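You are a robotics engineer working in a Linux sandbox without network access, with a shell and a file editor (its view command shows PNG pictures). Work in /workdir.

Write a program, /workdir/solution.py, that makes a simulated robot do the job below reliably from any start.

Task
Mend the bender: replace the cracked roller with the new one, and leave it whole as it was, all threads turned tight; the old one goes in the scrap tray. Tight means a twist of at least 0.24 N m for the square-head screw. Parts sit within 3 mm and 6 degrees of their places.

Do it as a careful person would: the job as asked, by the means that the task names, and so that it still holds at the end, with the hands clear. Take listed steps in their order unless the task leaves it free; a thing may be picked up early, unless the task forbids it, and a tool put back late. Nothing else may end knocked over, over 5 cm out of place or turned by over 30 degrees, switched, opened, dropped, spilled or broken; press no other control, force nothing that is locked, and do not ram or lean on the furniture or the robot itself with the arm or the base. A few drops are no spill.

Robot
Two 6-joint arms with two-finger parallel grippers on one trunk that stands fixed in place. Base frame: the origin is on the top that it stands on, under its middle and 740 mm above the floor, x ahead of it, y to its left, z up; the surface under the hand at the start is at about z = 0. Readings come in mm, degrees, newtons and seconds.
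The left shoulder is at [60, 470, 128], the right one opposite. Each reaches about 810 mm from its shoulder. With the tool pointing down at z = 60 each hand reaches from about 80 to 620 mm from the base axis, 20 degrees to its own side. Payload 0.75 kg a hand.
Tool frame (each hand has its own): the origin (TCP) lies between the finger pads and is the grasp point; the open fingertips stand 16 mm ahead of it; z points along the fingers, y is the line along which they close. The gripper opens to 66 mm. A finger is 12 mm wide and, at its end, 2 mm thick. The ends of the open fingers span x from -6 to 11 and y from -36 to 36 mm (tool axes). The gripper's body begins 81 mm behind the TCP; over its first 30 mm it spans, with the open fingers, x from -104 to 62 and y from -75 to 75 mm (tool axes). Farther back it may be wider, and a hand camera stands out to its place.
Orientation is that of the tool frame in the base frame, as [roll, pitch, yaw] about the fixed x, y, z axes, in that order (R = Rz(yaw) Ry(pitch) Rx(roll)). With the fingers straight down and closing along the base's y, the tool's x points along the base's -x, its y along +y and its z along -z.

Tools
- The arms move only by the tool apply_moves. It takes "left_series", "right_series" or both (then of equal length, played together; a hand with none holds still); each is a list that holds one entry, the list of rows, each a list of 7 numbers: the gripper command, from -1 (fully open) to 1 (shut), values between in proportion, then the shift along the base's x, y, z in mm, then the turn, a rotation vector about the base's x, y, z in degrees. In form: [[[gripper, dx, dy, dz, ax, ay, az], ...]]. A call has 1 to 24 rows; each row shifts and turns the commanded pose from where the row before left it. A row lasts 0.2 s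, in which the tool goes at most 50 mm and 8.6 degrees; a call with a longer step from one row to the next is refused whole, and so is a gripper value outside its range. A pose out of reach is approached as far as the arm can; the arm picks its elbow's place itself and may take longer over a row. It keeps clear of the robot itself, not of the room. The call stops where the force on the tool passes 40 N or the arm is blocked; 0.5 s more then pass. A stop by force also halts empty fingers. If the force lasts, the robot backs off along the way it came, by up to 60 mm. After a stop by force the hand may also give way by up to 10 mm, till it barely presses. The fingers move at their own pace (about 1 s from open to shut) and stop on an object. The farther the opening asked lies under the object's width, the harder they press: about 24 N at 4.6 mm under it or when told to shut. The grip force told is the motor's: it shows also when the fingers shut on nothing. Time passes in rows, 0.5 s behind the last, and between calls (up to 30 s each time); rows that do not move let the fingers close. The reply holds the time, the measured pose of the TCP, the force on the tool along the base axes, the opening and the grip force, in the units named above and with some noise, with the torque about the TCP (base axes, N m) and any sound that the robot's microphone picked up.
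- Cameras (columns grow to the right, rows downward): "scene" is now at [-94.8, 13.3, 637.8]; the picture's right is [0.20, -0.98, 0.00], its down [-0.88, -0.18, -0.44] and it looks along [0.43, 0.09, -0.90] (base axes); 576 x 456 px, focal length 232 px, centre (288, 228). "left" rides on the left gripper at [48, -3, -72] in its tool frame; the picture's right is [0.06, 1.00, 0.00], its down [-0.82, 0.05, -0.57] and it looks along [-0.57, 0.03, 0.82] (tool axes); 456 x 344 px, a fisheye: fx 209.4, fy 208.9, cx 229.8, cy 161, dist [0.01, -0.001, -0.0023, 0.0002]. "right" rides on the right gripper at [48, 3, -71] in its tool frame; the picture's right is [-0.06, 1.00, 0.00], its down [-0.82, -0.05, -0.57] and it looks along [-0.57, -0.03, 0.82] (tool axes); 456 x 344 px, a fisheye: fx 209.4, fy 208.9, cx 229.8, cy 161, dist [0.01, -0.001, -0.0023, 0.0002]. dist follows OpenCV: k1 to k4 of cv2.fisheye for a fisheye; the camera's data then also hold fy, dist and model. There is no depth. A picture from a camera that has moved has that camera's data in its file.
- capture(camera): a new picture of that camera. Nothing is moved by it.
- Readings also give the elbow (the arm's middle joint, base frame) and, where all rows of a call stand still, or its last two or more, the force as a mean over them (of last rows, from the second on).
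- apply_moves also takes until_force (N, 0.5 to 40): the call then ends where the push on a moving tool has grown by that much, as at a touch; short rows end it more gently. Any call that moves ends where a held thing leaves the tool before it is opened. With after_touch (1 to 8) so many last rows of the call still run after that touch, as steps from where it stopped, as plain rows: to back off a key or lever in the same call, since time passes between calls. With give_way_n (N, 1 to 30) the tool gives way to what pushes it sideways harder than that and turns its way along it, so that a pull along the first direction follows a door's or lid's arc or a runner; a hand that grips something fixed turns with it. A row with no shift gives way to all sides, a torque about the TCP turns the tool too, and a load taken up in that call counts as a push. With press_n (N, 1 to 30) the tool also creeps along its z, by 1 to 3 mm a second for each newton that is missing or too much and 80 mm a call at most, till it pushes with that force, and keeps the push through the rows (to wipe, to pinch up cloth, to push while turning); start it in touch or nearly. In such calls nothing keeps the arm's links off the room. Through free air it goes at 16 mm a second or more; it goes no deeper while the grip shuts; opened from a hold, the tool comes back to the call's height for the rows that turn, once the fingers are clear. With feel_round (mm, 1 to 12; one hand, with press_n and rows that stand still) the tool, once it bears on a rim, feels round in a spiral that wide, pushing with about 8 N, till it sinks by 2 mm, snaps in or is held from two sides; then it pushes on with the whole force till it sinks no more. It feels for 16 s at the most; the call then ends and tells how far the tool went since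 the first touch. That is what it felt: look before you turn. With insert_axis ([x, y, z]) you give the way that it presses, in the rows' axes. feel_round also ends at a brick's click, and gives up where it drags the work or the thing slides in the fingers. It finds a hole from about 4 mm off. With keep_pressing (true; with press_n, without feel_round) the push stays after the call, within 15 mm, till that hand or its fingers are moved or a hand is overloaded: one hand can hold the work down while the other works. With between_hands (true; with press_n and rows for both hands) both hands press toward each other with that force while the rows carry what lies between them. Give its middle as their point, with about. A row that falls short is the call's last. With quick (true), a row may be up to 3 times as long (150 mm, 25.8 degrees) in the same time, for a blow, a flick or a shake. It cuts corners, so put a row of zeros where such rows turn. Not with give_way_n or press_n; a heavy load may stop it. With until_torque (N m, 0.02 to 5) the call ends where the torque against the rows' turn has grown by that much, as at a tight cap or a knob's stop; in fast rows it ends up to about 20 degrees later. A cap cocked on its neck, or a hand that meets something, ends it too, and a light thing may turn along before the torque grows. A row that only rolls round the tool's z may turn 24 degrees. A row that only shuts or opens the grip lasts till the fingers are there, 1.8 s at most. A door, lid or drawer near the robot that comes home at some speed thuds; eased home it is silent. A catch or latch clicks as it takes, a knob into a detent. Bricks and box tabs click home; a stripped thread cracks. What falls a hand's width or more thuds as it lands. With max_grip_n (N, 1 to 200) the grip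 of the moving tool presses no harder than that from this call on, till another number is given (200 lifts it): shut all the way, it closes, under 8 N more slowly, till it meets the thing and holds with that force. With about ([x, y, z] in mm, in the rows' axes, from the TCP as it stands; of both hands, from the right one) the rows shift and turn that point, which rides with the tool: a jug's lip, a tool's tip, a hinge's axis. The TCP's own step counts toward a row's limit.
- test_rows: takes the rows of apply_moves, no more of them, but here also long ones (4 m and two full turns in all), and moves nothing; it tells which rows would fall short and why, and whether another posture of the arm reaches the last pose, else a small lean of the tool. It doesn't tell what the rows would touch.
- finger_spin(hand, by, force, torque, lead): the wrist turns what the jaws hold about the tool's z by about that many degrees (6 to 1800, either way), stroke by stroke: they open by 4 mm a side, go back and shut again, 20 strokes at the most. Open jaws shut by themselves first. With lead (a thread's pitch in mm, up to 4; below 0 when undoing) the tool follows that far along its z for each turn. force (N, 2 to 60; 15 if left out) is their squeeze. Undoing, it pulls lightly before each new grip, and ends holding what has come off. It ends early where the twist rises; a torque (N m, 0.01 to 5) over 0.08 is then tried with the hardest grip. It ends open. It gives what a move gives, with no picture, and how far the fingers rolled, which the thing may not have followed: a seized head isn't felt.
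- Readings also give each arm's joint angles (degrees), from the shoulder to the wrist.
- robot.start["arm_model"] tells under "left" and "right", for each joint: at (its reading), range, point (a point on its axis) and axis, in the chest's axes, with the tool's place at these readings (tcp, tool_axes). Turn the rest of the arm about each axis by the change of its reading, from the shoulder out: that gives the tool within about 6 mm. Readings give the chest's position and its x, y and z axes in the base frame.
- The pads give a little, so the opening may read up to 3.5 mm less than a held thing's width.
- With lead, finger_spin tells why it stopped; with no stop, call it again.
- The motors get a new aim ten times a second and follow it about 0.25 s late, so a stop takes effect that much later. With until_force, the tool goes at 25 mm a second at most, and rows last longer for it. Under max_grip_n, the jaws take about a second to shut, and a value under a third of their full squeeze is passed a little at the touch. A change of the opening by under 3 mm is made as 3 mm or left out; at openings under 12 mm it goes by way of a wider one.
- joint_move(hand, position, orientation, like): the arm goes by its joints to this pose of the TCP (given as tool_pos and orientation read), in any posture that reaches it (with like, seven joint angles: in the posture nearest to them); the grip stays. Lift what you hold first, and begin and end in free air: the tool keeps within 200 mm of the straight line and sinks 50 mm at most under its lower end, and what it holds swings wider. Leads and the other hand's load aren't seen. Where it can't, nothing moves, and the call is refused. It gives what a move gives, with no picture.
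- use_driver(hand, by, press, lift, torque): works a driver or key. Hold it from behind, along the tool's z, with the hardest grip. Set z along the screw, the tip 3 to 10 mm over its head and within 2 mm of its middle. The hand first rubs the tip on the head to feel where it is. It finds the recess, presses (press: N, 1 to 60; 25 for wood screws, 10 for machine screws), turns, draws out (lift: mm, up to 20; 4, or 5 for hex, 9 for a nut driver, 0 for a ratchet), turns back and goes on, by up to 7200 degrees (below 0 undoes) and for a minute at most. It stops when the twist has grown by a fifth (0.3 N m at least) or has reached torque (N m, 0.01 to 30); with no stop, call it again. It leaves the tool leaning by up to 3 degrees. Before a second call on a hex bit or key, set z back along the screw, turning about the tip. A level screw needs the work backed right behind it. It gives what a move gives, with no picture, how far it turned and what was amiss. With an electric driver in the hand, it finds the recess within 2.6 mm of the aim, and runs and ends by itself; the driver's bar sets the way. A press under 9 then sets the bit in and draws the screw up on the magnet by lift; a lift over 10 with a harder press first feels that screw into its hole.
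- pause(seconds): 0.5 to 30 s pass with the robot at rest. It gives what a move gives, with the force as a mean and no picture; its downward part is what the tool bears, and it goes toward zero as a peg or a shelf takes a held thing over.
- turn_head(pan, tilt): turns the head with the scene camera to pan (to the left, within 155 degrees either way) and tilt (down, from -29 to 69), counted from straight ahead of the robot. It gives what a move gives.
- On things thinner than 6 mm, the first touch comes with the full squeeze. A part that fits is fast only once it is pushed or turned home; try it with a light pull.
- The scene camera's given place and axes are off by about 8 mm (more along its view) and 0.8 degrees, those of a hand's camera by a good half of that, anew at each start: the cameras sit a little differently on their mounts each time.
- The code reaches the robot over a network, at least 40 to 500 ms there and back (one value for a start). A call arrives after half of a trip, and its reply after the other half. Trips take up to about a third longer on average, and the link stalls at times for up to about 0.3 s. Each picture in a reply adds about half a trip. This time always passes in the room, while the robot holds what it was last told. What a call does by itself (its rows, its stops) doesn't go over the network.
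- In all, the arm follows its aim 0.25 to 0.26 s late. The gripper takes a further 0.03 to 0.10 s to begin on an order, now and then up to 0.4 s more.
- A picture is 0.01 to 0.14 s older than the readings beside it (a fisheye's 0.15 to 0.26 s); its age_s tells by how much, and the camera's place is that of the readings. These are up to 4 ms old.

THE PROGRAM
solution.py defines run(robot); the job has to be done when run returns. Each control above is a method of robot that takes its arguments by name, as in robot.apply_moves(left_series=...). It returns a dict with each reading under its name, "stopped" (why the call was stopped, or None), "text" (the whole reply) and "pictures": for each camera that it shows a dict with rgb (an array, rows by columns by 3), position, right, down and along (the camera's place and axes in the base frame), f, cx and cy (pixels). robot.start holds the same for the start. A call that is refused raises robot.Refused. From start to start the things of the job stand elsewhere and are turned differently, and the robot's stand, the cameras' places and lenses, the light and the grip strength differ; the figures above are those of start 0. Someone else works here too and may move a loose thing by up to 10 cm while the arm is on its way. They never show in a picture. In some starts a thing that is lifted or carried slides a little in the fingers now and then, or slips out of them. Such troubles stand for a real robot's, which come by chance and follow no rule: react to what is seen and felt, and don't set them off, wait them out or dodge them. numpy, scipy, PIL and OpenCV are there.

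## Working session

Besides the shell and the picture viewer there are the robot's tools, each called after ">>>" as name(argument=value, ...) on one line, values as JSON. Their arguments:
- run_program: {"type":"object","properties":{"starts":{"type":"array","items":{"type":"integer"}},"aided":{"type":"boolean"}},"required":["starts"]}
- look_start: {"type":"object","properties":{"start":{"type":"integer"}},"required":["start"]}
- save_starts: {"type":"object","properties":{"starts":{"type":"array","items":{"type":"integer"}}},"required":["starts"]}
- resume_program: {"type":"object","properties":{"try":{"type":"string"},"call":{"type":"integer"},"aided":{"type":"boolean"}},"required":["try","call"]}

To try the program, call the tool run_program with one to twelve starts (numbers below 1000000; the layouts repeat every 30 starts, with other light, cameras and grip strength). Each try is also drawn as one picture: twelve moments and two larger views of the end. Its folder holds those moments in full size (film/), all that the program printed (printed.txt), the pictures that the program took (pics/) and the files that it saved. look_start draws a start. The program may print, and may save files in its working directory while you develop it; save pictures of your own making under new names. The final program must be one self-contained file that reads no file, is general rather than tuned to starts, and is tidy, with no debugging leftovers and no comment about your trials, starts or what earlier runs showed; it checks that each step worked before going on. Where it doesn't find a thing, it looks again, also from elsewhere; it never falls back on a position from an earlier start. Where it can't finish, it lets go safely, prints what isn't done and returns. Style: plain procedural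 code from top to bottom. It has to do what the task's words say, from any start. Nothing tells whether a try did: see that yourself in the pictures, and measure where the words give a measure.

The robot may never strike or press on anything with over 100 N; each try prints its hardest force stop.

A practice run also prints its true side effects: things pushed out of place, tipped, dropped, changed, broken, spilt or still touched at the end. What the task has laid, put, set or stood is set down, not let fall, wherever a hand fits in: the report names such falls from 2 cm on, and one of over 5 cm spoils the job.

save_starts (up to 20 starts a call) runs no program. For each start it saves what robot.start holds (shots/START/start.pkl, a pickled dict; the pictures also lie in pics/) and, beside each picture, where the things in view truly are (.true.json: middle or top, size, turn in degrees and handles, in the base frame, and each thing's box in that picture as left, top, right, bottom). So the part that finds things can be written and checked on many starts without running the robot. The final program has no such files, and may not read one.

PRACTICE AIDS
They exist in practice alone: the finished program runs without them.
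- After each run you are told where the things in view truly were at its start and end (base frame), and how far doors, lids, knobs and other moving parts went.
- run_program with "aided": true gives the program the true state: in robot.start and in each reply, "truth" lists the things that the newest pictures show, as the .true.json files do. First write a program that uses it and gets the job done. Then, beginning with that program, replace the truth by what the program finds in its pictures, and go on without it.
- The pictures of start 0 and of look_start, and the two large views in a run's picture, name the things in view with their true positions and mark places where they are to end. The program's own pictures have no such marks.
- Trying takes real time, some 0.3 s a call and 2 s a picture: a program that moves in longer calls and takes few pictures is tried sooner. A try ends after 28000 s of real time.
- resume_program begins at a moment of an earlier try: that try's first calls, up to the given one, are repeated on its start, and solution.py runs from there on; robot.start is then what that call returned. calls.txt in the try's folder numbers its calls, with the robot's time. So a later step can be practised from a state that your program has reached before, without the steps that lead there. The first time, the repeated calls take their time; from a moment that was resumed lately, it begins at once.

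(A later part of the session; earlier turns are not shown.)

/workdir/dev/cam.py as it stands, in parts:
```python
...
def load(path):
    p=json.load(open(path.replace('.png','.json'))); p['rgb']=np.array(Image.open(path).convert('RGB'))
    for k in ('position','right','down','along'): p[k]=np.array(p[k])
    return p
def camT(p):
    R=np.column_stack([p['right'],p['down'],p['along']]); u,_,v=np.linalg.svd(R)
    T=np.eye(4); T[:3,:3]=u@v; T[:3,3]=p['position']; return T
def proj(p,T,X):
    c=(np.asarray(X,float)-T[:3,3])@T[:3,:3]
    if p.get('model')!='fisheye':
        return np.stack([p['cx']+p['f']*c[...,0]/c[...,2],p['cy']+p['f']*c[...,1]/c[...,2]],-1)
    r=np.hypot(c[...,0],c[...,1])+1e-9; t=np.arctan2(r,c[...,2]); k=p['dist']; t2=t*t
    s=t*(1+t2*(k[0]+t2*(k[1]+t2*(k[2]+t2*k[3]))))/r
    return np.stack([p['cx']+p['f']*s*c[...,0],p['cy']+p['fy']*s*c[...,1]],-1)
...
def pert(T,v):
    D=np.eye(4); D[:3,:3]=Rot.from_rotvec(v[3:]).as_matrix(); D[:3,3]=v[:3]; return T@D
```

```bash
cd /workdir/dev; cat > ba.py <<'EOF'
from cam import *
from scipy.optimize import least_squares
from scipy.ndimage import map_coordinates, gaussian_filter1d
import glob,sys
P0=dict(x0=-65,x1=65,y0=-185,y1=80,lx0=-60.5,lx1=-43.5,ly0=-135,ly1=-45,ro=56,rl=43,rs=49,rd=19,zd=55,bx=53,by0=-173,by1=68,by2=27,br=6,bz=12.5,rr=25)
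def seg(a,b,n,kind,ch):
    a=np.array(a,float);b=np.array(b,float); t=(np.arange(n)+.5)/n; d=(b-a)/np.linalg.norm(b-a)
    return [(a+(b-a)*s,np.array([d[1],-d[0],0]),kind,ch) for s in t]
def model(P):
    F=[]
    def rect(x0,x1,y0,y1,nx,ny,ch):
        c=[(x0,y0,12),(x1,y0,12),(x1,y1,12),(x0,y1,12)]
        return sum([seg(c[i],c[(i+1)%4],(nx,ny)[i%2],'edge',ch) for i in range(4)],[])
    F+=rect(P['x0'],P['x1'],P['y0'],P['y1'],16,32,'BR')
    F+=rect(P['lx0'],P['lx1'],P['ly0'],P['ly1'],4,14,'R')
    for i in range(12):
        a=np.radians(90-15*i); u=np.array([np.cos(a),np.sin(a),0]); z=np.array([0,0,12]); ri=P['rl'] if i%3==0 else P['rs']
        F+=seg(u*(ri+1)+z,u*(P['ro']-1)+z,3,'ridge','R')
        F+=[(u*ri+z,-u,'edge','R'),(u*P['ro']+z,u,'edge','R')]
    for a in np.arange(36)*np.pi/18:
        u=np.array([np.cos(a),np.sin(a),0]); F.append((u*P['rd']+[0,0,P['zd']],u,'edge','Y'))
    for b in [(P['bx'],P['by0']),(-P['bx'],P['by0']),(P['bx'],P['by1']),(-P['bx'],P['by2'])]:
        for a in np.arange(8)*np.pi/4:
            u=np.array([np.cos(a),np.sin(a),0]); F.append((u*P['br']+[*b,P['bz']],u,'edge','RB'))
    return F
def measure(p,T,F,w):
    rgb=p['rgb'].astype(np.float32); R,G,B=rgb[...,0],rgb[...,1],rgb[...,2]
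    ch={'BR':B-R,'R':R,'Y':(R+G)/2-B,'RB':R-B}
    X=np.array([f[0] for f in F]); N=np.array([f[1] for f in F]); Tn=np.cross(N,[0,0,1])
    uv=proj(p,T,X); t=proj(p,T,X+.1*Tn)-uv; t/=np.linalg.norm(t,axis=1)[:,None]; n=np.stack([t[:,1],-t[:,0]],1)
    n*=np.sign(((proj(p,T,X+.1*N)-uv)*n).sum(1))[:,None]
    s=np.arange(-w-3,w+3.01,.25); out=[]
    for i,f in enumerate(F):
        q=uv[i]+s[:,None]*n[i]
        if q.min()<1 or q[:,0].max()>454 or q[:,1].max()>342: continue
        pr=map_coordinates(ch[f[3]],[q[:,1],q[:,0]],order=1)
        g=-gaussian_filter1d(pr,3,order=1)*4 if f[2]=='edge' else -gaussian_filter1d(pr-pr.mean(),4,order=2)*16
        g=g[12:-12]; k=g.argmax()
        if k in(0,len(g)-1) or g[k]<5: continue
        o=s[12+k]+.25*.5*(g[k-1]-g[k+1])/(g[k-1]-2*g[k]+g[k+1])
        out.append((i,*(uv[i]+o*n[i]),*n[i]))
    return np.array(out)
def resid(p,T,X,M): return ((proj(p,T,X[M[:,0].astype(int)])-M[:,1:3])*M[:,3:5]).sum(1)
def fit(p,T,F,ws=(14,10,7,4,3,2)):
    X=np.array([f[0] for f in F])
    for w in ws:
        M=measure(p,T,F,w)
        r=least_squares(lambda v:resid(p,pert(T,v),X,M),np.zeros(6),loss='cauchy',f_scale=w/5,x_scale=[1,1,1,.01,.01,.01]); T=pert(T,r.x)
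    return T,M,r.fun
if __name__=='__main__':
    files=sorted(glob.glob('../runs/003_start0/pics/0*_left.png'))[1:13]
    P=dict(P0); pics=[load(f) for f in files]; Ts=[]; T0=[]
    for p in pics:
        T=camT(p); T[:3,3]-=[305,45,0]; T0.append(T.copy()); T[:3,3]+=[4,0,0]; T,M,r=fit(p,T,model(P)); Ts.append(T); print(len(M),np.median(abs(r)).round(2))
    free=[k for k in P if k not in('rr','x1')]
    for it in range(3):
        F=model(P); Ms=[measure(p,T,F,3 if it<2 else 2) for p,T in zip(pics,Ts)]
        def fun(v):
            Q=dict(P); Q.update({k:P[k]+v[i] for i,k in enumerate(free)}); X=np.array([f[0] for f in model(Q)]); n=len(free)
            return np.concatenate([resid({**p,'f':p['f']*(1+v[-1]),'fy':p['fy']*(1+v[-1]),'cx':p['cx']+v[-2],'cy':p['cy']+v[-3]},pert(T,v[n+6*j:n+6*j+6]),X,M) for j,(p,T,M) in enumerate(zip(pics,Ts,Ms))])
        r=least_squares(fun,np.zeros(len(free)+6*len(pics)+3),loss='cauchy',f_scale=.3,x_scale='jac',max_nfev=25); v=r.x;n=len(free)
        P.update({k:P[k]+v[i] for i,k in enumerate(free)}); Ts=[pert(T,v[n+6*j:n+6*j+6]) for j,T in enumerate(Ts)]
        print({k:round(float(x),2) for k,x in P.items()},v[-3:],np.median(abs(r.fun)))
    for T,t0 in zip(Ts,T0):
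        print((T[:3,3]-t0[:3,3]).round(1),Rot.from_matrix(T[:3,:3]@t0[:3,:3].T).as_rotvec(degrees=True).round(2))
EOF
time python3 ba.py
```

```text
246 0.35
233 0.35
195 0.33
176 0.32
140 0.31
150 0.28
190 0.17
209 0.25
172 0.37
191 0.29
183 0.33
206 0.3
{'x0': -65.66, 'x1': 65.0, 'y0': -183.45, 'y1': 80.25, 'lx0': -59.67, 'lx1': -42.78, 'ly0': -135.93, 'ly1': -47.51, 'ro': 56.29, 'rl': 41.32, 'rs': 47.37, 'rd': 19.32, 'zd': 54.56, 'bx': 52.49, 'by0': -170.85, 'by1': 67.79, 'by2': 26.42, 'br': 6.18, 'bz': 11.62, 'rr': 25.0} [ 0.03770386 -0.19488915  0.00027543] 0.19040052669590002
{'x0': -65.27, 'x1': 65.0, 'y0': -181.47, 'y1': 80.47, 'lx0': -58.98, 'lx1': -42.31, 'ly0': -134.63, 'ly1': -47.81, 'ro': 56.25, 'rl': 41.2, 'rs': 47.29, 'rd': 19.37, 'zd': 53.66, 'bx': 50.93, 'by0': -167.93, 'by1': 67.35, 'by2': 25.07, 'br': 5.91, 'bz': 12.91, 'rr': 25.0} [-2.54661328 -0.2147141  -0.00561526] 0.1262428111690482
{'x0': -65.05, 'x1': 65.0, 'y0': -181.19, 'y1': 80.29, 'lx0': -58.71, 'lx1': -42.09, 'ly0': -134.17, 'ly1': -47.62, 'ro': 56.07, 'rl': 41.12, 'rs': 47.2, 'rd': 19.17, 'zd': 53.84, 'bx': 50.34, 'by0': -165.16, 'by1': 66.23, 'by2': 24.87, 'br': 5.77, 'bz': 16.1, 'rr': 25.0} [-4.22537184 -0.02869623 -0.01108384] 0.10905455474815695
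[ 2.2 -5.6 -7. ] [ 1.22 -0.02  1.12]
[ 1.7 -5.9 -6.8] [ 1.23 -0.11  0.91]
[ 2.3 -5.3 -6.6] [1.2  0.03 0.73]
[ 2.4 -5.6 -6.5] [1.   0.18 0.84]
[ 1.9 -5.7 -6.3] [ 0.68 -0.03  1.19]
[ 1.6 -5.9 -6.8] [ 1.38 -0.17  0.77]
[-1.9 -5.7 -6.4] [ 1.67 -0.65  0.87]
[-3.9 -3.3 -5.4] [ 1.61 -1.11  0.86]
[-4.7 -3.4 -5.5] [ 1.31 -1.44  1.03]
[-5.2  0.2 -5.3] [ 1.12 -2.07  0.66]
[-3.1  3.3 -5.4] [ 0.28 -2.04  0.67]
[-3.9 -2.4 -5.9] [ 1.33 -1.38  0.96]
real	0m17.805s
user	0m24.231s
sys	0m0.219s
```

```bash
cd /workdir/dev; cat > ba2.py <<'EOF'
from ba import *
import pickle
def bundle(pics,Ts,P,free,K,freeK,model=model,ws=(3,3,2,2)):
    def lens(p,K): return {**p,'f':p['f']*(1+K[0]),'fy':p['fy']*(1+K[0]),'cx':p['cx']+K[1],'cy':p['cy']+K[2],'dist':np.array(p['dist'])+[K[3],0,0,0]}
    for w in ws:
        F=model(P); Ms=[measure(lens(p,K),T,F,w) for p,T in zip(pics,Ts)]
        for it in range(6):
            Xof=lambda Q:np.array([f[0] for f in model(Q)])
            X=Xof(P); dX=[Xof({**P,k:P[k]+.01}) for k in free]; ng=len(free)+len(freeK); N=ng+6*len(pics); H=np.zeros((N,N)); b=np.zeros(N); rs=[]
            for j,(p,T,M) in enumerate(zip(pics,Ts,Ms)):
                q=lens(p,K); r=resid(q,T,X,M); J=np.zeros((len(r),N)); rs.append(r)
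                for i in range(len(free)): J[:,i]=(resid(q,T,dX[i],M)-r)/.01
                for i,k in enumerate(freeK): J[:,len(free)+i]=(resid(lens(p,K+np.eye(4)[k]*1e-5),T,X,M)-r)/1e-5
                for i in range(6): J[:,ng+6*j+i]=(resid(q,pert(T,np.eye(6)[i]*1e-5),X,M)-r)/1e-5
                W=1/(1+(r/.3)**2); H+=J.T@(J*W[:,None]); b+=J.T@(W*r)
            v=-np.linalg.solve(H+1e-6*np.eye(N),b)
            P={**P,**{k:P[k]+v[i] for i,k in enumerate(free)}}; K=K.copy(); K[freeK]+=v[len(free):ng]; Ts=[pert(T,v[ng+6*j:ng+6*j+6]) for j,T in enumerate(Ts)]
        print({k:round(float(x),2) for k,x in P.items()},K.round(4),np.median(abs(np.concatenate(rs))).round(3))
    return Ts,P,K,Ms,rs
if __name__=='__main__':
    files=sorted(glob.glob('../runs/003_start0/pics/0*_left.png'))[1:13]
    P=dict(P0); P.update({'y0': -181.19, 'y1': 80.29, 'lx0': -58.71, 'lx1': -42.09, 'ly0': -134.17, 'ly1': -47.62, 'rl': 41.12, 'rs': 47.2,  'bx': 52, 'by0': -168, 'by1': 67, 'by2': 26, 'br': 5.77, 'bz': 13})
    pics=[load(f) for f in files]; Ts=[]; T0=[]
    for p in pics:
        T=camT(p); T[:3,3]-=[305,45,0]; T0.append(T.copy()); T[:3,3]+=[0,-3,-4]; T,M,r=fit(p,T,model(P)); Ts.append(T)
    free=[k for k in P if k not in('rr','x1')]
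    for fk in ([],[0,1,2,3]):
        Ts,P,K,Ms,rs=bundle(pics,Ts,P,free,np.zeros(4),fk)
        for T,t0 in zip(Ts,T0):
            print((T[:3,3]-t0[:3,3]).round(1),Rot.from_matrix(T[:3,:3]@t0[:3,:3].T).as_rotvec(degrees=True).round(2))
EOF
time python3 ba2.py
```

```text
{'x0': -65.31, 'x1': 65.0, 'y0': -181.16, 'y1': 80.35, 'lx0': -59.02, 'lx1': -42.34, 'ly0': -134.63, 'ly1': -47.88, 'ro': 56.3, 'rl': 41.25, 'rs': 47.33, 'rd': 19.41, 'zd': 53.93, 'bx': 51.59, 'by0': -168.14, 'by1': 67.5, 'by2': 25.33, 'br': 5.82, 'bz': 12.44, 'rr': 25.0} [0. 0. 0. 0.] 0.138
{'x0': -65.32, 'x1': 65.0, 'y0': -181.11, 'y1': 80.38, 'lx0': -59.02, 'lx1': -42.35, 'ly0': -134.59, 'ly1': -47.88, 'ro': 56.31, 'rl': 41.25, 'rs': 47.34, 'rd': 19.42, 'zd': 53.92, 'bx': 51.03, 'by0': -167.85, 'by1': 67.49, 'by2': 25.25, 'br': 5.84, 'bz': 12.68, 'rr': 25.0} [0. 0. 0. 0.] 0.134
{'x0': -65.35, 'x1': 65.0, 'y0': -181.08, 'y1': 80.42, 'lx0': -59.04, 'lx1': -42.36, 'ly0': -134.58, 'ly1': -47.87, 'ro': 56.33, 'rl': 41.26, 'rs': 47.35, 'rd': 19.43, 'zd': 53.93, 'bx': 50.82, 'by0': -167.7, 'by1': 67.6, 'by2': 25.44, 'br': 5.9, 'bz': 12.83, 'rr': 25.0} [0. 0. 0. 0.] 0.129
{'x0': -65.34, 'x1': 65.0, 'y0': -181.07, 'y1': 80.42, 'lx0': -59.03, 'lx1': -42.36, 'ly0': -134.57, 'ly1': -47.87, 'ro': 56.33, 'rl': 41.26, 'rs': 47.35, 'rd': 19.43, 'zd': 53.93, 'bx': 50.81, 'by0': -167.68, 'by1': 67.69, 'by2': 25.81, 'br': 5.94, 'bz': 12.84, 'rr': 25.0} [0. 0. 0. 0.] 0.128
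[ 1.1 -5.7 -2.5] [ 1.26 -0.97  1.15]
[ 1.3 -5.8 -3.2] [ 1.2  -0.91  0.95]
[ 1.7 -5.2 -3.7] [ 1.16 -0.86  0.77]
[ 1.5 -6.5 -3.6] [ 1.25 -0.84  0.85]
[ 0.9 -7.6 -3.9] [ 1.27 -1.04  1.12]
[ 1.4 -5.9 -3.9] [ 1.33 -0.96  0.85]
[-2.5 -5.  -3.5] [ 0.97 -1.4   0.86]
[-4.  -2.2 -2.7] [ 0.54 -1.2   0.83]
[-4.8 -3.2 -2.5] [ 0.47 -1.46  0.98]
[-3.9  1.3 -2.9] [ 0.12 -1.03  0.73]
[-0.7  3.6 -2.8] [ 0.11 -0.44  0.65]
[-3.9 -1.9 -2.9] [ 0.41 -1.38  0.88]
{'x0': -65.29, 'x1': 65.0, 'y0': -181.47, 'y1': 80.5, 'lx0': -58.99, 'lx1': -42.32, 'ly0': -134.67, 'ly1': -47.83, 'ro': 56.27, 'rl': 41.21, 'rs': 47.29, 'rd': 19.4, 'zd': 53.58, 'bx': 50.88, 'by0': -167.84, 'by1': 67.65, 'by2': 25.94, 'br': 6.01, 'bz': 12.99, 'rr': 25.0} [-4.700e-03 -1.439e-01 -2.625e+00 -1.000e-03] 0.126
{'x0': -65.28, 'x1': 65.0, 'y0': -181.48, 'y1': 80.5, 'lx0': -58.98, 'lx1': -42.31, 'ly0': -134.67, 'ly1': -47.83, 'ro': 56.27, 'rl': 41.21, 'rs': 47.28, 'rd': 19.4, 'zd': 53.58, 'bx': 50.9, 'by0': -167.87, 'by1': 67.64, 'by2': 25.87, 'br': 6.01, 'bz': 12.96, 'rr': 25.0} [-4.7000e-03 -1.5730e-01 -2.6581e+00 -1.0000e-03] 0.126
{'x0': -65.29, 'x1': 65.0, 'y0': -181.46, 'y1': 80.51, 'lx0': -58.98, 'lx1': -42.32, 'ly0': -134.66, 'ly1': -47.82, 'ro': 56.27, 'rl': 41.22, 'rs': 47.29, 'rd': 19.4, 'zd': 53.59, 'bx': 50.83, 'by0': -167.82, 'by1': 67.63, 'by2': 25.81, 'br': 6.0, 'bz': 13.0, 'rr': 25.0} [-4.8000e-03 -1.5570e-01 -2.6376e+00 -9.0000e-04] 0.123
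{'x0': -65.29, 'x1': 65.0, 'y0': -181.46, 'y1': 80.51, 'lx0': -58.98, 'lx1': -42.32, 'ly0': -134.66, 'ly1': -47.82, 'ro': 56.27, 'rl': 41.22, 'rs': 47.29, 'rd': 19.4, 'zd': 53.58, 'bx': 50.82, 'by0': -167.8, 'by1': 67.64, 'by2': 25.85, 'br': 6.0, 'bz': 13.02, 'rr': 25.0} [-4.8000e-03 -1.5120e-01 -2.6258e+00 -9.0000e-04] 0.122
[ 1.1 -5.8 -4.3] [ 1.23 -0.45  1.11]
[ 1.4 -5.9 -4.7] [ 1.18 -0.38  0.89]
[ 1.8 -5.4 -4.9] [ 1.18 -0.32  0.72]
[ 1.5 -6.3 -4.9] [ 1.11 -0.32  0.84]
[ 1. -7. -5.] [ 0.96 -0.5   1.13]
[ 1.3 -6.1 -5.1] [ 1.36 -0.45  0.8 ]
[-2.4 -5.2 -4.7] [ 1.37 -0.95  0.82]
[-4.  -2.4 -4. ] [ 1.13 -1.13  0.8 ]
[-4.8 -3.1 -3.9] [ 0.95 -1.4   0.98]
[-4.1  1.1 -4. ] [ 0.63 -1.44  0.7 ]
[-0.8  3.3 -4.1] [ 0.3  -0.97  0.66]
[-4.  -2.  -4.2] [ 0.99 -1.36  0.9 ]
real	0m4.601s
user	0m6.907s
sys	0m0.109s
```

```bash
cd /workdir; cat > solution.py <<'EOF'
import numpy as np, time, pickle
from scipy.spatial.transform import Rotation as Rot

def pose(r, h):
    return np.array(r[h+'_tool_pos']), Rot.from_euler('xyz', r[h+'_orientation'], degrees=True)

def run(robot):
    log=[]
    cmd={h:pose(robot.start,h) for h in ('left','right')}
    def rec(tag,r):
        log.append((tag,{h:(cmd[h][0].copy(),cmd[h][1].as_matrix()) for h in cmd},{k:v for k,v in r.items() if k not in('text','truth')}))
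    rec('start',robot.start)
    def go(h,p,yaw,g=-1,n=None,tilt=(0,0),tail=0):
        p0,R0=cmd[h]
        R1 = Rot.from_euler('xyz',[180+tilt[0],tilt[1],yaw],degrees=True)
        d = np.array(p)-p0; a=(R1*R0.inv()).as_rotvec(degrees=True)
        n = n or int(max(2,np.ceil(np.linalg.norm(d)/25),np.ceil(np.linalg.norm(a)/8)))
        rows=[[g,*(d/n),*(a/n)]]*n+[[g,0,0,0,0,0,0]]*tail
        r = robot.apply_moves(**{h+'_series':[[list(map(float,x)) for x in rows]]})
        cmd[h]=(np.array(p,float),R1); rec('go',r)
    def wait(s): rec('pause',robot.pause(seconds=s))
    def cap(h,tag): rec(tag,robot.capture(camera=h))
    go('right',[300,-300,220],180)
    rng=np.random.default_rng(0)
    c=np.array([305,45,130.])
    go('left',c,90)
    for k in range(4): wait(1)
    for ax in range(3):
        for s in (30,-30):
            go('left',c+np.eye(3)[ax]*s,90); wait(1)
            go('left',c,90)
            for k in range(4): wait(1)
    for ax in range(3):
        for s in (1,2,3,4,6,8,6,4,3,2,1,0,-1,-2,-4,-6,-8,-4,0):
            go('left',c+np.eye(3)[ax]*s,90,n=1)
    for k in range(20):
        go('left',c+rng.normal(size=3)*5,90+rng.normal()*2,tilt=rng.normal(size=2)*1.5); cap('left','rand')
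    for yaw in (180,150,120,90,60,30,0,-30):
        go('left',c,yaw); wait(.5); cap('left','roll')
    go('left',c,90)
    go('left',[130,200,150],180)
    go('right',[130,-250,150],180)
    for h in ('left','right'):
        for g in (-1,-.6,-.2,.2,.6,1):
            go(h,cmd[h][0],180,g=g,n=1); wait(.5); cap(h,'fing')
    pickle.dump(log,open('log.pkl','wb'))
EOF
```

```text
(no output)
```

>>> run_program(starts=[0,9])

```text
start 0: the program ran to its end; ended at 272 s after 208 calls; force stops 0; side effects: none; picture: runs/004_start0/film.png
truly, at the start (base frame, mm): new roller middle [196.0, -192.0, 11.0], turned 172.0 degrees; bending lever middle [305.0, -50.0, 32.0], turned -90.0 degrees; cover disc middle [305.0, 45.0, 51.0], turned -90.0 degrees; square-head screw middle [305.0, 45.0, 55.0], turned -90.0 degrees; cracked roller middle [305.0, 45.0, 23.0], turned -90.0 degrees; bender scrap top [226.0, 261.0, 4.0], turned -97.0 degrees; box key middle [345.0, -283.0, 63.0], turned -74.0 degrees; scrap tray middle [226.0, 261.0, 18.0], turned -97.0 degrees; key stand middle [345.0, -283.0, 14.0], turned -74.0 degrees; leaflet middle [609.0, -72.0, 133.0], turned -105.0 degrees
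truly, at the end (base frame, mm): new roller middle [196.0, -192.0, 11.0], turned 172.0 degrees; bending lever middle [305.0, -50.0, 32.0], turned -90.0 degrees; cover disc middle [305.0, 45.0, 51.0], turned -90.0 degrees; square-head screw middle [305.0, 45.0, 55.0], turned -90.0 degrees; cracked roller middle [305.0, 45.0, 23.0], turned -90.0 degrees; bender scrap top [226.0, 261.0, 4.0], turned -97.0 degrees; scrap tray middle [226.0, 261.0, 18.0], turned -97.0 degrees; box key middle [345.0, -283.0, 63.0], turned -74.0 degrees; key stand middle [345.0, -283.0, 14.0], turned -74.0 degrees

start 9: the program ran to its end; ended at 189 s after 208 calls; force stops 0; side effects: none; picture: runs/004_start9/film.png
truly, at the start (base frame, mm): new roller middle [135.0, -165.0, 11.0], turned 180.0 degrees; bending lever middle [305.0, -50.0, 32.0], turned -90.0 degrees; cover disc middle [305.0, 45.0, 51.0], turned -90.0 degrees; square-head screw middle [305.0, 45.0, 55.0], turned -90.0 degrees; cracked roller middle [305.0, 45.0, 23.0], turned -90.0 degrees; bender scrap top [306.0, 317.0, 4.0], turned -82.0 degrees; box key middle [290.0, -339.0, 63.0], turned -79.0 degrees; scrap tray middle [306.0, 317.0, 18.0], turned -82.0 degrees; leaflet middle [608.0, -157.0, 133.0], turned -102.0 degrees; key stand middle [290.0, -339.0, 14.0], turned -79.0 degrees
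truly, at the end (base frame, mm): new roller middle [135.0, -165.0, 11.0], turned 180.0 degrees; bending lever middle [305.0, -50.0, 32.0], turned -90.0 degrees; cover disc middle [305.0, 45.0, 51.0], turned -90.0 degrees; square-head screw middle [305.0, 45.0, 55.0], turned -90.0 degrees; cracked roller middle [305.0, 45.0, 23.0], turned -90.0 degrees; bender scrap top [306.0, 317.0, 4.0], turned -82.0 degrees; box key middle [290.0, -339.0, 63.0], turned -79.0 degrees; key stand middle [290.0, -339.0, 14.0], turned -79.0 degrees; scrap tray middle [306.0, 317.0, 18.0], turned -82.0 degrees
```

```bash
cd /workdir/dev; cat > kin.py <<'EOF'
import numpy as np
from scipy.spatial.transform import Rotation as Rot
J=[0,1,3,4,5,6]
class Kin:
    def __init__(s,start,h):
        m=start['arm_model'][h]; s.at=np.array(m['at'])[J]; s.pt=np.array(m['point'])[J]+[0,0,128]; s.ax=np.array(m['axis'])[J]
        s.ax/=np.linalg.norm(s.ax,axis=1)[:,None]
        s.T=np.eye(4); s.T[:3,:3]=Rot.from_matrix(np.array(m['tool_axes']).T).as_matrix(); s.T[:3,3]=np.array(m['tcp'])+[0,0,128]
    def fk(s,q,jac=False):
        T=np.eye(4); A=[];P=[]
        for i in range(6):
            A.append(T[:3,:3]@s.ax[i]); P.append(T[:3,:3]@s.pt[i]+T[:3,3])
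            D=np.eye(4); D[:3,:3]=Rot.from_rotvec(s.ax[i]*(q[i]-s.at[i]),degrees=True).as_matrix(); D[:3,3]=s.pt[i]-D[:3,:3]@s.pt[i]; T=T@D
        T=T@s.T
        if not jac: return T
        A=np.array(A);P=np.array(P)
        return T,np.vstack([np.cross(A,T[:3,3]-P).T*np.pi/180,A.T])
    def ik(s,T,q):
        q=np.array(q,float)
        for _ in range(30):
            F,Jc=s.fk(q,True); e=np.r_[T[:3,3]-F[:3,3],Rot.from_matrix(T[:3,:3]@F[:3,:3].T).as_rotvec(degrees=True)]
            d=np.linalg.solve(Jc,e); q+=d*min(1,20/max(abs(d).max(),1e-9))
            if abs(d).max()<1e-4: break
        return q
def rT(r,h):
    T=np.eye(4); T[:3,:3]=Rot.from_euler('xyz',r[h+'_orientation'],degrees=True).as_matrix(); T[:3,3]=r[h+'_tool_pos']; return T
EOF
python3 - <<'EOF'
from kin import *
import pickle
np.set_printoptions(linewidth=200,suppress=True,precision=2)
log=pickle.load(open('../runs/004_start9/log.pkl','rb'))
K=Kin(log[0][2],'left')
for n,(tag,cmd,r) in enumerate(log[:125]):
    if 'left_tool_pos' not in r: continue
    T=rT(r,'left'); q=np.array(r['left_joint angles'])[J]; qm=K.ik(T,q)
    C=np.eye(4); C[:3,:3]=cmd['left'][1]; C[:3,3]=cmd['left'][0]; qc=K.ik(C,q)
    if n<24 or 48<n<68 or n>85 and n<106: print(n,tag,r['time_s'],C[:3,3],(T[:3,3]-C[:3,3]),'dq',qm-qc, 'F',r['left_ft_force'], 'chk',abs(qm-q).max().round(2))
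EOF
```

```text
0 start 0.0 [315.4 162.  279.7] [0. 0. 0.] dq [0. 0. 0. 0. 0. 0.] F [0.0, 0.5, -0.6] chk 0.14
1 go 2.4 [315.4 162.  279.7] [ 0.1 -0.2  0. ] dq [ 0.01  0.05 -0.07  0.    0.02  0.01] F [-0.5, -0.3, -0.5] chk 0.08
2 go 5.3 [305.  45. 130.] [-1.9  5.2 -0.6] dq [-0.56 -0.34  0.69  1.1   0.75 -0.19] F [-3.7, 5.8, -1.4] chk 0.09
3 pause 6.9 [305.  45. 130.] [-1.9  4.6 -0.6] dq [-0.49 -0.27  0.57  1.02  0.75 -0.21] F [-3.0, 5.2, -0.9] chk 0.1
4 pause 8.4 [305.  45. 130.] [-1.8  4.2 -0.4] dq [-0.5  -0.25  0.5   1.07  0.71 -0.22] F [-1.3, 5.0, -0.8] chk 0.05
5 pause 10.0 [305.  45. 130.] [-1.6  3.8 -0.2] dq [-0.48 -0.26  0.48  1.03  0.61 -0.2 ] F [-2.3, 4.7, 0.2] chk 0.08
6 pause 11.5 [305.  45. 130.] [-1.5  3.5 -0.1] dq [-0.47 -0.2   0.36  1.03  0.67 -0.19] F [-2.7, 3.6, -0.6] chk 0.09
7 go 12.5 [335.  45. 130.] [-4.4  1.6 -0.9] dq [-0.08 -0.33  0.74  1.01  0.24  0.04] F [-4.6, 7.6, -2.3] chk 0.09
8 pause 14.0 [335.  45. 130.] [-3.8  2.  -0.6] dq [-0.16 -0.34  0.69  1.01  0.3  -0.14] F [-4.2, 5.8, -2.0] chk 0.1
9 go 15.0 [305.  45. 130.] [ -0.4   2.4 -14.9] dq [-0.5   1.71  0.07  0.97  0.52 -0.5 ] F [4.4, -6.7, 1.1] chk 0.08
10 pause 16.5 [305.  45. 130.] [ -0.9   2.6 -14.8] dq [-0.46  1.61  0.21  0.97  0.48 -0.46] F [3.9, -6.7, 0.8] chk 0.13
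11 pause 18.1 [305.  45. 130.] [ -1.1   2.7 -14.7] dq [-0.44  1.57  0.27  0.98  0.47 -0.45] F [4.0, -6.1, 0.1] chk 0.08
12 pause 19.6 [305.  45. 130.] [ -1.2   2.8 -14.5] dq [-0.46  1.47  0.4   1.03  0.35 -0.47] F [3.9, -5.9, -0.1] chk 0.05
13 pause 21.1 [305.  45. 130.] [ -1.4   2.9 -14.3] dq [-0.45  1.42  0.44  1.03  0.36 -0.46] F [3.9, -5.4, -0.4] chk 0.03
14 go 22.1 [275.  45. 130.] [ -0.5   1.3 -12.8] dq [-0.44  1.76 -0.33  1.01  0.78 -0.48] F [4.0, -6.4, 1.1] chk 0.11
15 pause 23.6 [275.  45. 130.] [ -0.8   1.6 -12.9] dq [-0.42  1.68 -0.18  1.02  0.71 -0.46] F [2.5, -4.3, -0.2] chk 0.06
16 go 24.6 [305.  45. 130.] [-5.   2.3  0.5] dq [-0.05 -0.54  0.8   1.05  0.34 -0.08] F [-3.8, 6.4, -2.2] chk 0.05
17 pause 26.1 [305.  45. 130.] [-4.7  1.6  0.5] dq [-0.04 -0.37  0.53  1.05  0.45 -0.06] F [-3.7, 5.7, -2.5] chk 0.04
18 pause 27.7 [305.  45. 130.] [-4.5  1.4  0.7] dq [-0.05 -0.32  0.4   1.05  0.52 -0.07] F [-4.3, 5.1, -1.5] chk 0.05
19 pause 29.3 [305.  45. 130.] [-4.3  1.2  0.8] dq [-0.06 -0.26  0.29  1.05  0.58 -0.08] F [-3.1, 4.3, -0.8] chk 0.1
20 pause 30.8 [305.  45. 130.] [-4.2  1.1  0.9] dq [-0.08 -0.3   0.33  1.1   0.48 -0.11] F [-3.0, 4.3, -0.9] chk 0.08
21 go 31.8 [305.  75. 130.] [ -2.7  -0.8 -11.8] dq [-0.1   1.82 -0.56  1.03  0.9  -0.16] F [4.4, -7.0, 0.5] chk 0.08
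22 pause 33.3 [305.  75. 130.] [ -3.    0.6 -12.4] dq [-0.17  1.67 -0.21  1.06  0.83 -0.24] F [3.0, -6.0, 1.3] chk 0.05
23 go 34.3 [305.  45. 130.] [-2.8  3.9 -0.5] dq [-0.37 -0.57  1.05  1.04  0.13 -0.4 ] F [-3.2, 5.3, -2.4] chk 0.1
49 go 70.1 [306.  45. 130.] [ -4.8   2.  -10. ] dq [-0.08  0.84  0.56  1.1   0.5  -0.2 ] F [0.1, -0.8, -0.8] chk 0.11
50 go 70.9 [307.  45. 130.] [-5.3  2.2 -9.8] dq [-0.04  0.74  0.69  1.1   0.47 -0.06] F [-1.2, 2.6, -2.2] chk 0.03
51 go 71.6 [308.  45. 130.] [-5.4  2.8 -9.7] dq [-0.06  0.61  0.89  1.09  0.41 -0.08] F [-2.0, 3.0, -2.0] chk 0.04
52 go 72.4 [309.  45. 130.] [-4.8  2.  -8.1] dq [-0.1   0.54  0.69  1.16  0.37 -0.13] F [-3.5, 4.2, -3.1] chk 0.09
53 go 73.2 [311.  45. 130.] [-6.   2.2 -7.8] dq [0.04 0.32 0.99 1.07 0.24 0.02] F [-2.8, 5.2, -2.7] chk 0.06
54 go 73.9 [313.  45. 130.] [-3.8  1.9 -3.5] dq [-0.19  0.09  0.54  1.14  0.4  -0.22] F [-3.7, 5.9, -2.4] chk 0.09
55 go 74.7 [311.  45. 130.] [-1.7  1.9 -3.3] dq [-0.4   0.32  0.11  1.14  0.59 -0.42] F [-1.2, 2.3, -1.1] chk 0.06
56 go 75.4 [309.  45. 130.] [-0.6  1.4 -3.3] dq [-0.48  0.54 -0.25  1.14  0.73 -0.51] F [0.3, 1.8, -0.6] chk 0.05
57 go 76.2 [308.  45. 130.] [-0.4  1.  -3.2] dq [-0.48  0.64 -0.42  1.14  0.81 -0.5 ] F [-0.8, 0.3, 0.0] chk 0.05
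58 go 76.9 [307.  45. 130.] [ 0.6  1.  -3.2] dq [-0.58  0.75 -0.61  1.14  0.88 -0.6 ] F [0.9, -1.5, 0.5] chk 0.05
59 go 77.7 [306.  45. 130.] [-0.2  1.3 -4.6] dq [-0.51  0.81 -0.44  1.13  0.87 -0.54] F [2.9, -4.6, 0.8] chk 0.05
60 go 78.5 [305.  45. 130.] [ 0.   1.2 -5.5] dq [-0.51  0.94 -0.48  1.08  0.87 -0.53] F [3.8, -3.7, 2.2] chk 0.12
61 go 79.2 [304.  45. 130.] [-0.4  1.1 -6.5] dq [-0.48  1.05 -0.46  1.12  0.87 -0.5 ] F [4.2, -5.2, 2.1] chk 0.05
62 go 80.0 [303.  45. 130.] [-0.4  1.1 -7.6] dq [-0.46  1.14 -0.4   1.07  0.81 -0.48] F [3.6, -5.8, 2.2] chk 0.04
63 go 80.7 [301.  45. 130.] [-0.3  0.7 -9. ] dq [-0.46  1.37 -0.51  1.11  0.82 -0.59] F [3.9, -5.5, 0.8] chk 0.09
64 go 81.5 [299.  45. 130.] [  0.5   1.6 -11. ] dq [-0.57  1.59 -0.47  1.05  0.87 -0.69] F [4.2, -6.8, 0.5] chk 0.09
65 go 82.2 [297.  45. 130.] [  1.    1.6 -12. ] dq [-0.64  1.77 -0.57  1.1   0.92 -0.76] F [4.2, -7.1, 1.8] chk 0.11
66 go 83.0 [301.  45. 130.] [ -3.    1.8 -12.3] dq [-0.25  1.32  0.23  1.1   0.57 -0.27] F [-0.6, 2.7, -3.1] chk 0.11
67 go 83.7 [305.  45. 130.] [ -3.9   2.3 -10.5] dq [-0.19  0.9   0.57  1.1   0.44 -0.21] F [-2.6, 3.6, -2.4] chk 0.08
86 go 98.1 [305.  45. 130.] [-2.5 -0.1 -6.5] dq [-0.18  1.11 -0.56  1.08  1.   -0.19] F [3.7, -6.1, 2.3] chk 0.09
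87 go 98.9 [305.  45. 131.] [-2.3  0.3 -7.8] dq [-0.26  1.13 -0.34  1.16  0.81 -0.28] F [0.9, -2.1, 0.4] chk 0.06
88 go 99.6 [305.  45. 132.] [-2.3  0.3 -8.7] dq [-0.26  1.15 -0.21  1.16  0.65 -0.28] F [1.2, -2.4, -0.7] chk 0.04
89 go 100.4 [305.  45. 133.] [-2.5  0.6 -9.7] dq [-0.23  1.16 -0.03  1.11  0.55 -0.25] F [-1.2, 2.7, -2.2] chk 0.1
90 go 101.2 [305.  45. 134.] [ -2.4   0.6 -10.5] dq [-0.24  1.19  0.07  1.11  0.42 -0.26] F [-0.9, 0.6, -0.8] chk 0.06
91 go 101.9 [305.  45. 136.] [ -2.8   1.5 -12. ] dq [-0.25  1.18  0.38  1.1   0.34 -0.25] F [-2.0, 3.4, -2.5] chk 0.08
92 go 102.7 [305.  45. 138.] [ -2.6   1.1 -12.4] dq [-0.25  1.28  0.3   1.1   0.33 -0.24] F [-2.3, 3.5, -3.4] chk 0.07
93 go 103.4 [305.  45. 136.] [ -2.5   1.  -10.1] dq [-0.25  1.26 -0.11  1.1   0.76 -0.25] F [-1.4, 2.2, -2.7] chk 0.08
94 go 104.2 [305.  45. 134.] [-2.4  0.7 -7.9] dq [-0.26  1.21 -0.45  1.15  1.06 -0.27] F [-0.2, 0.2, 0.6] chk 0.1
95 go 104.9 [305.  45. 133.] [-2.2 -0.1 -6.9] dq [-0.21  1.15 -0.55  1.07  0.95 -0.21] F [1.3, -3.0, 2.1] chk 0.08
96 go 105.7 [305.  45. 132.] [-1.9 -0.6 -6. ] dq [-0.23  1.19 -0.79  1.12  1.06 -0.24] F [3.5, -5.0, 1.1] chk 0.14
97 go 106.5 [305.  45. 131.] [-2.3  0.3 -7.6] dq [-0.22  1.08 -0.31  1.08  0.77 -0.23] F [3.1, -5.6, 1.6] chk 0.06
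98 go 107.2 [305.  45. 130.] [-2.3  0.2 -6.8] dq [-0.24  1.02 -0.35  1.13  0.8  -0.26] F [1.4, -3.8, 1.2] chk 0.09
99 go 108.0 [305.  45. 129.] [-2.4  0.2 -5.8] dq [-0.23  0.98 -0.48  1.13  0.96 -0.25] F [1.7, -3.6, 0.1] chk 0.1
100 go 108.7 [305.  45. 128.] [-2.2 -0.1 -4.9] dq [-0.23  1.03 -0.75  1.13  1.17 -0.25] F [2.0, -3.2, 2.0] chk 0.14
101 go 109.5 [305.  45. 126.] [-1.9 -0.3 -4.5] dq [-0.25  0.92 -0.65  1.14  0.96 -0.29] F [2.7, -4.8, 0.8] chk 0.11
102 go 110.2 [305.  45. 124.] [-1.8 -0.4 -3.5] dq [-0.24  0.82 -0.67  1.1   0.95 -0.28] F [2.5, -4.4, 2.2] chk 0.08
103 go 111.0 [305.  45. 122.] [-1.7 -0.6 -1.7] dq [-0.26  0.75 -0.9   1.16  1.16 -0.31] F [2.9, -4.0, 1.5] chk 0.05
104 go 111.7 [305.  45. 126.] [-1.7 -0.5 -5.8] dq [-0.25  0.92 -0.39  1.1   0.57 -0.28] F [1.4, -2.6, 0.2] chk 0.09
105 go 112.5 [305.  45. 130.] [-2.6  0.8 -9.4] dq [-0.22  1.01  0.15  1.08  0.38 -0.24] F [-0.7, 0.5, -0.5] chk 0.09
```

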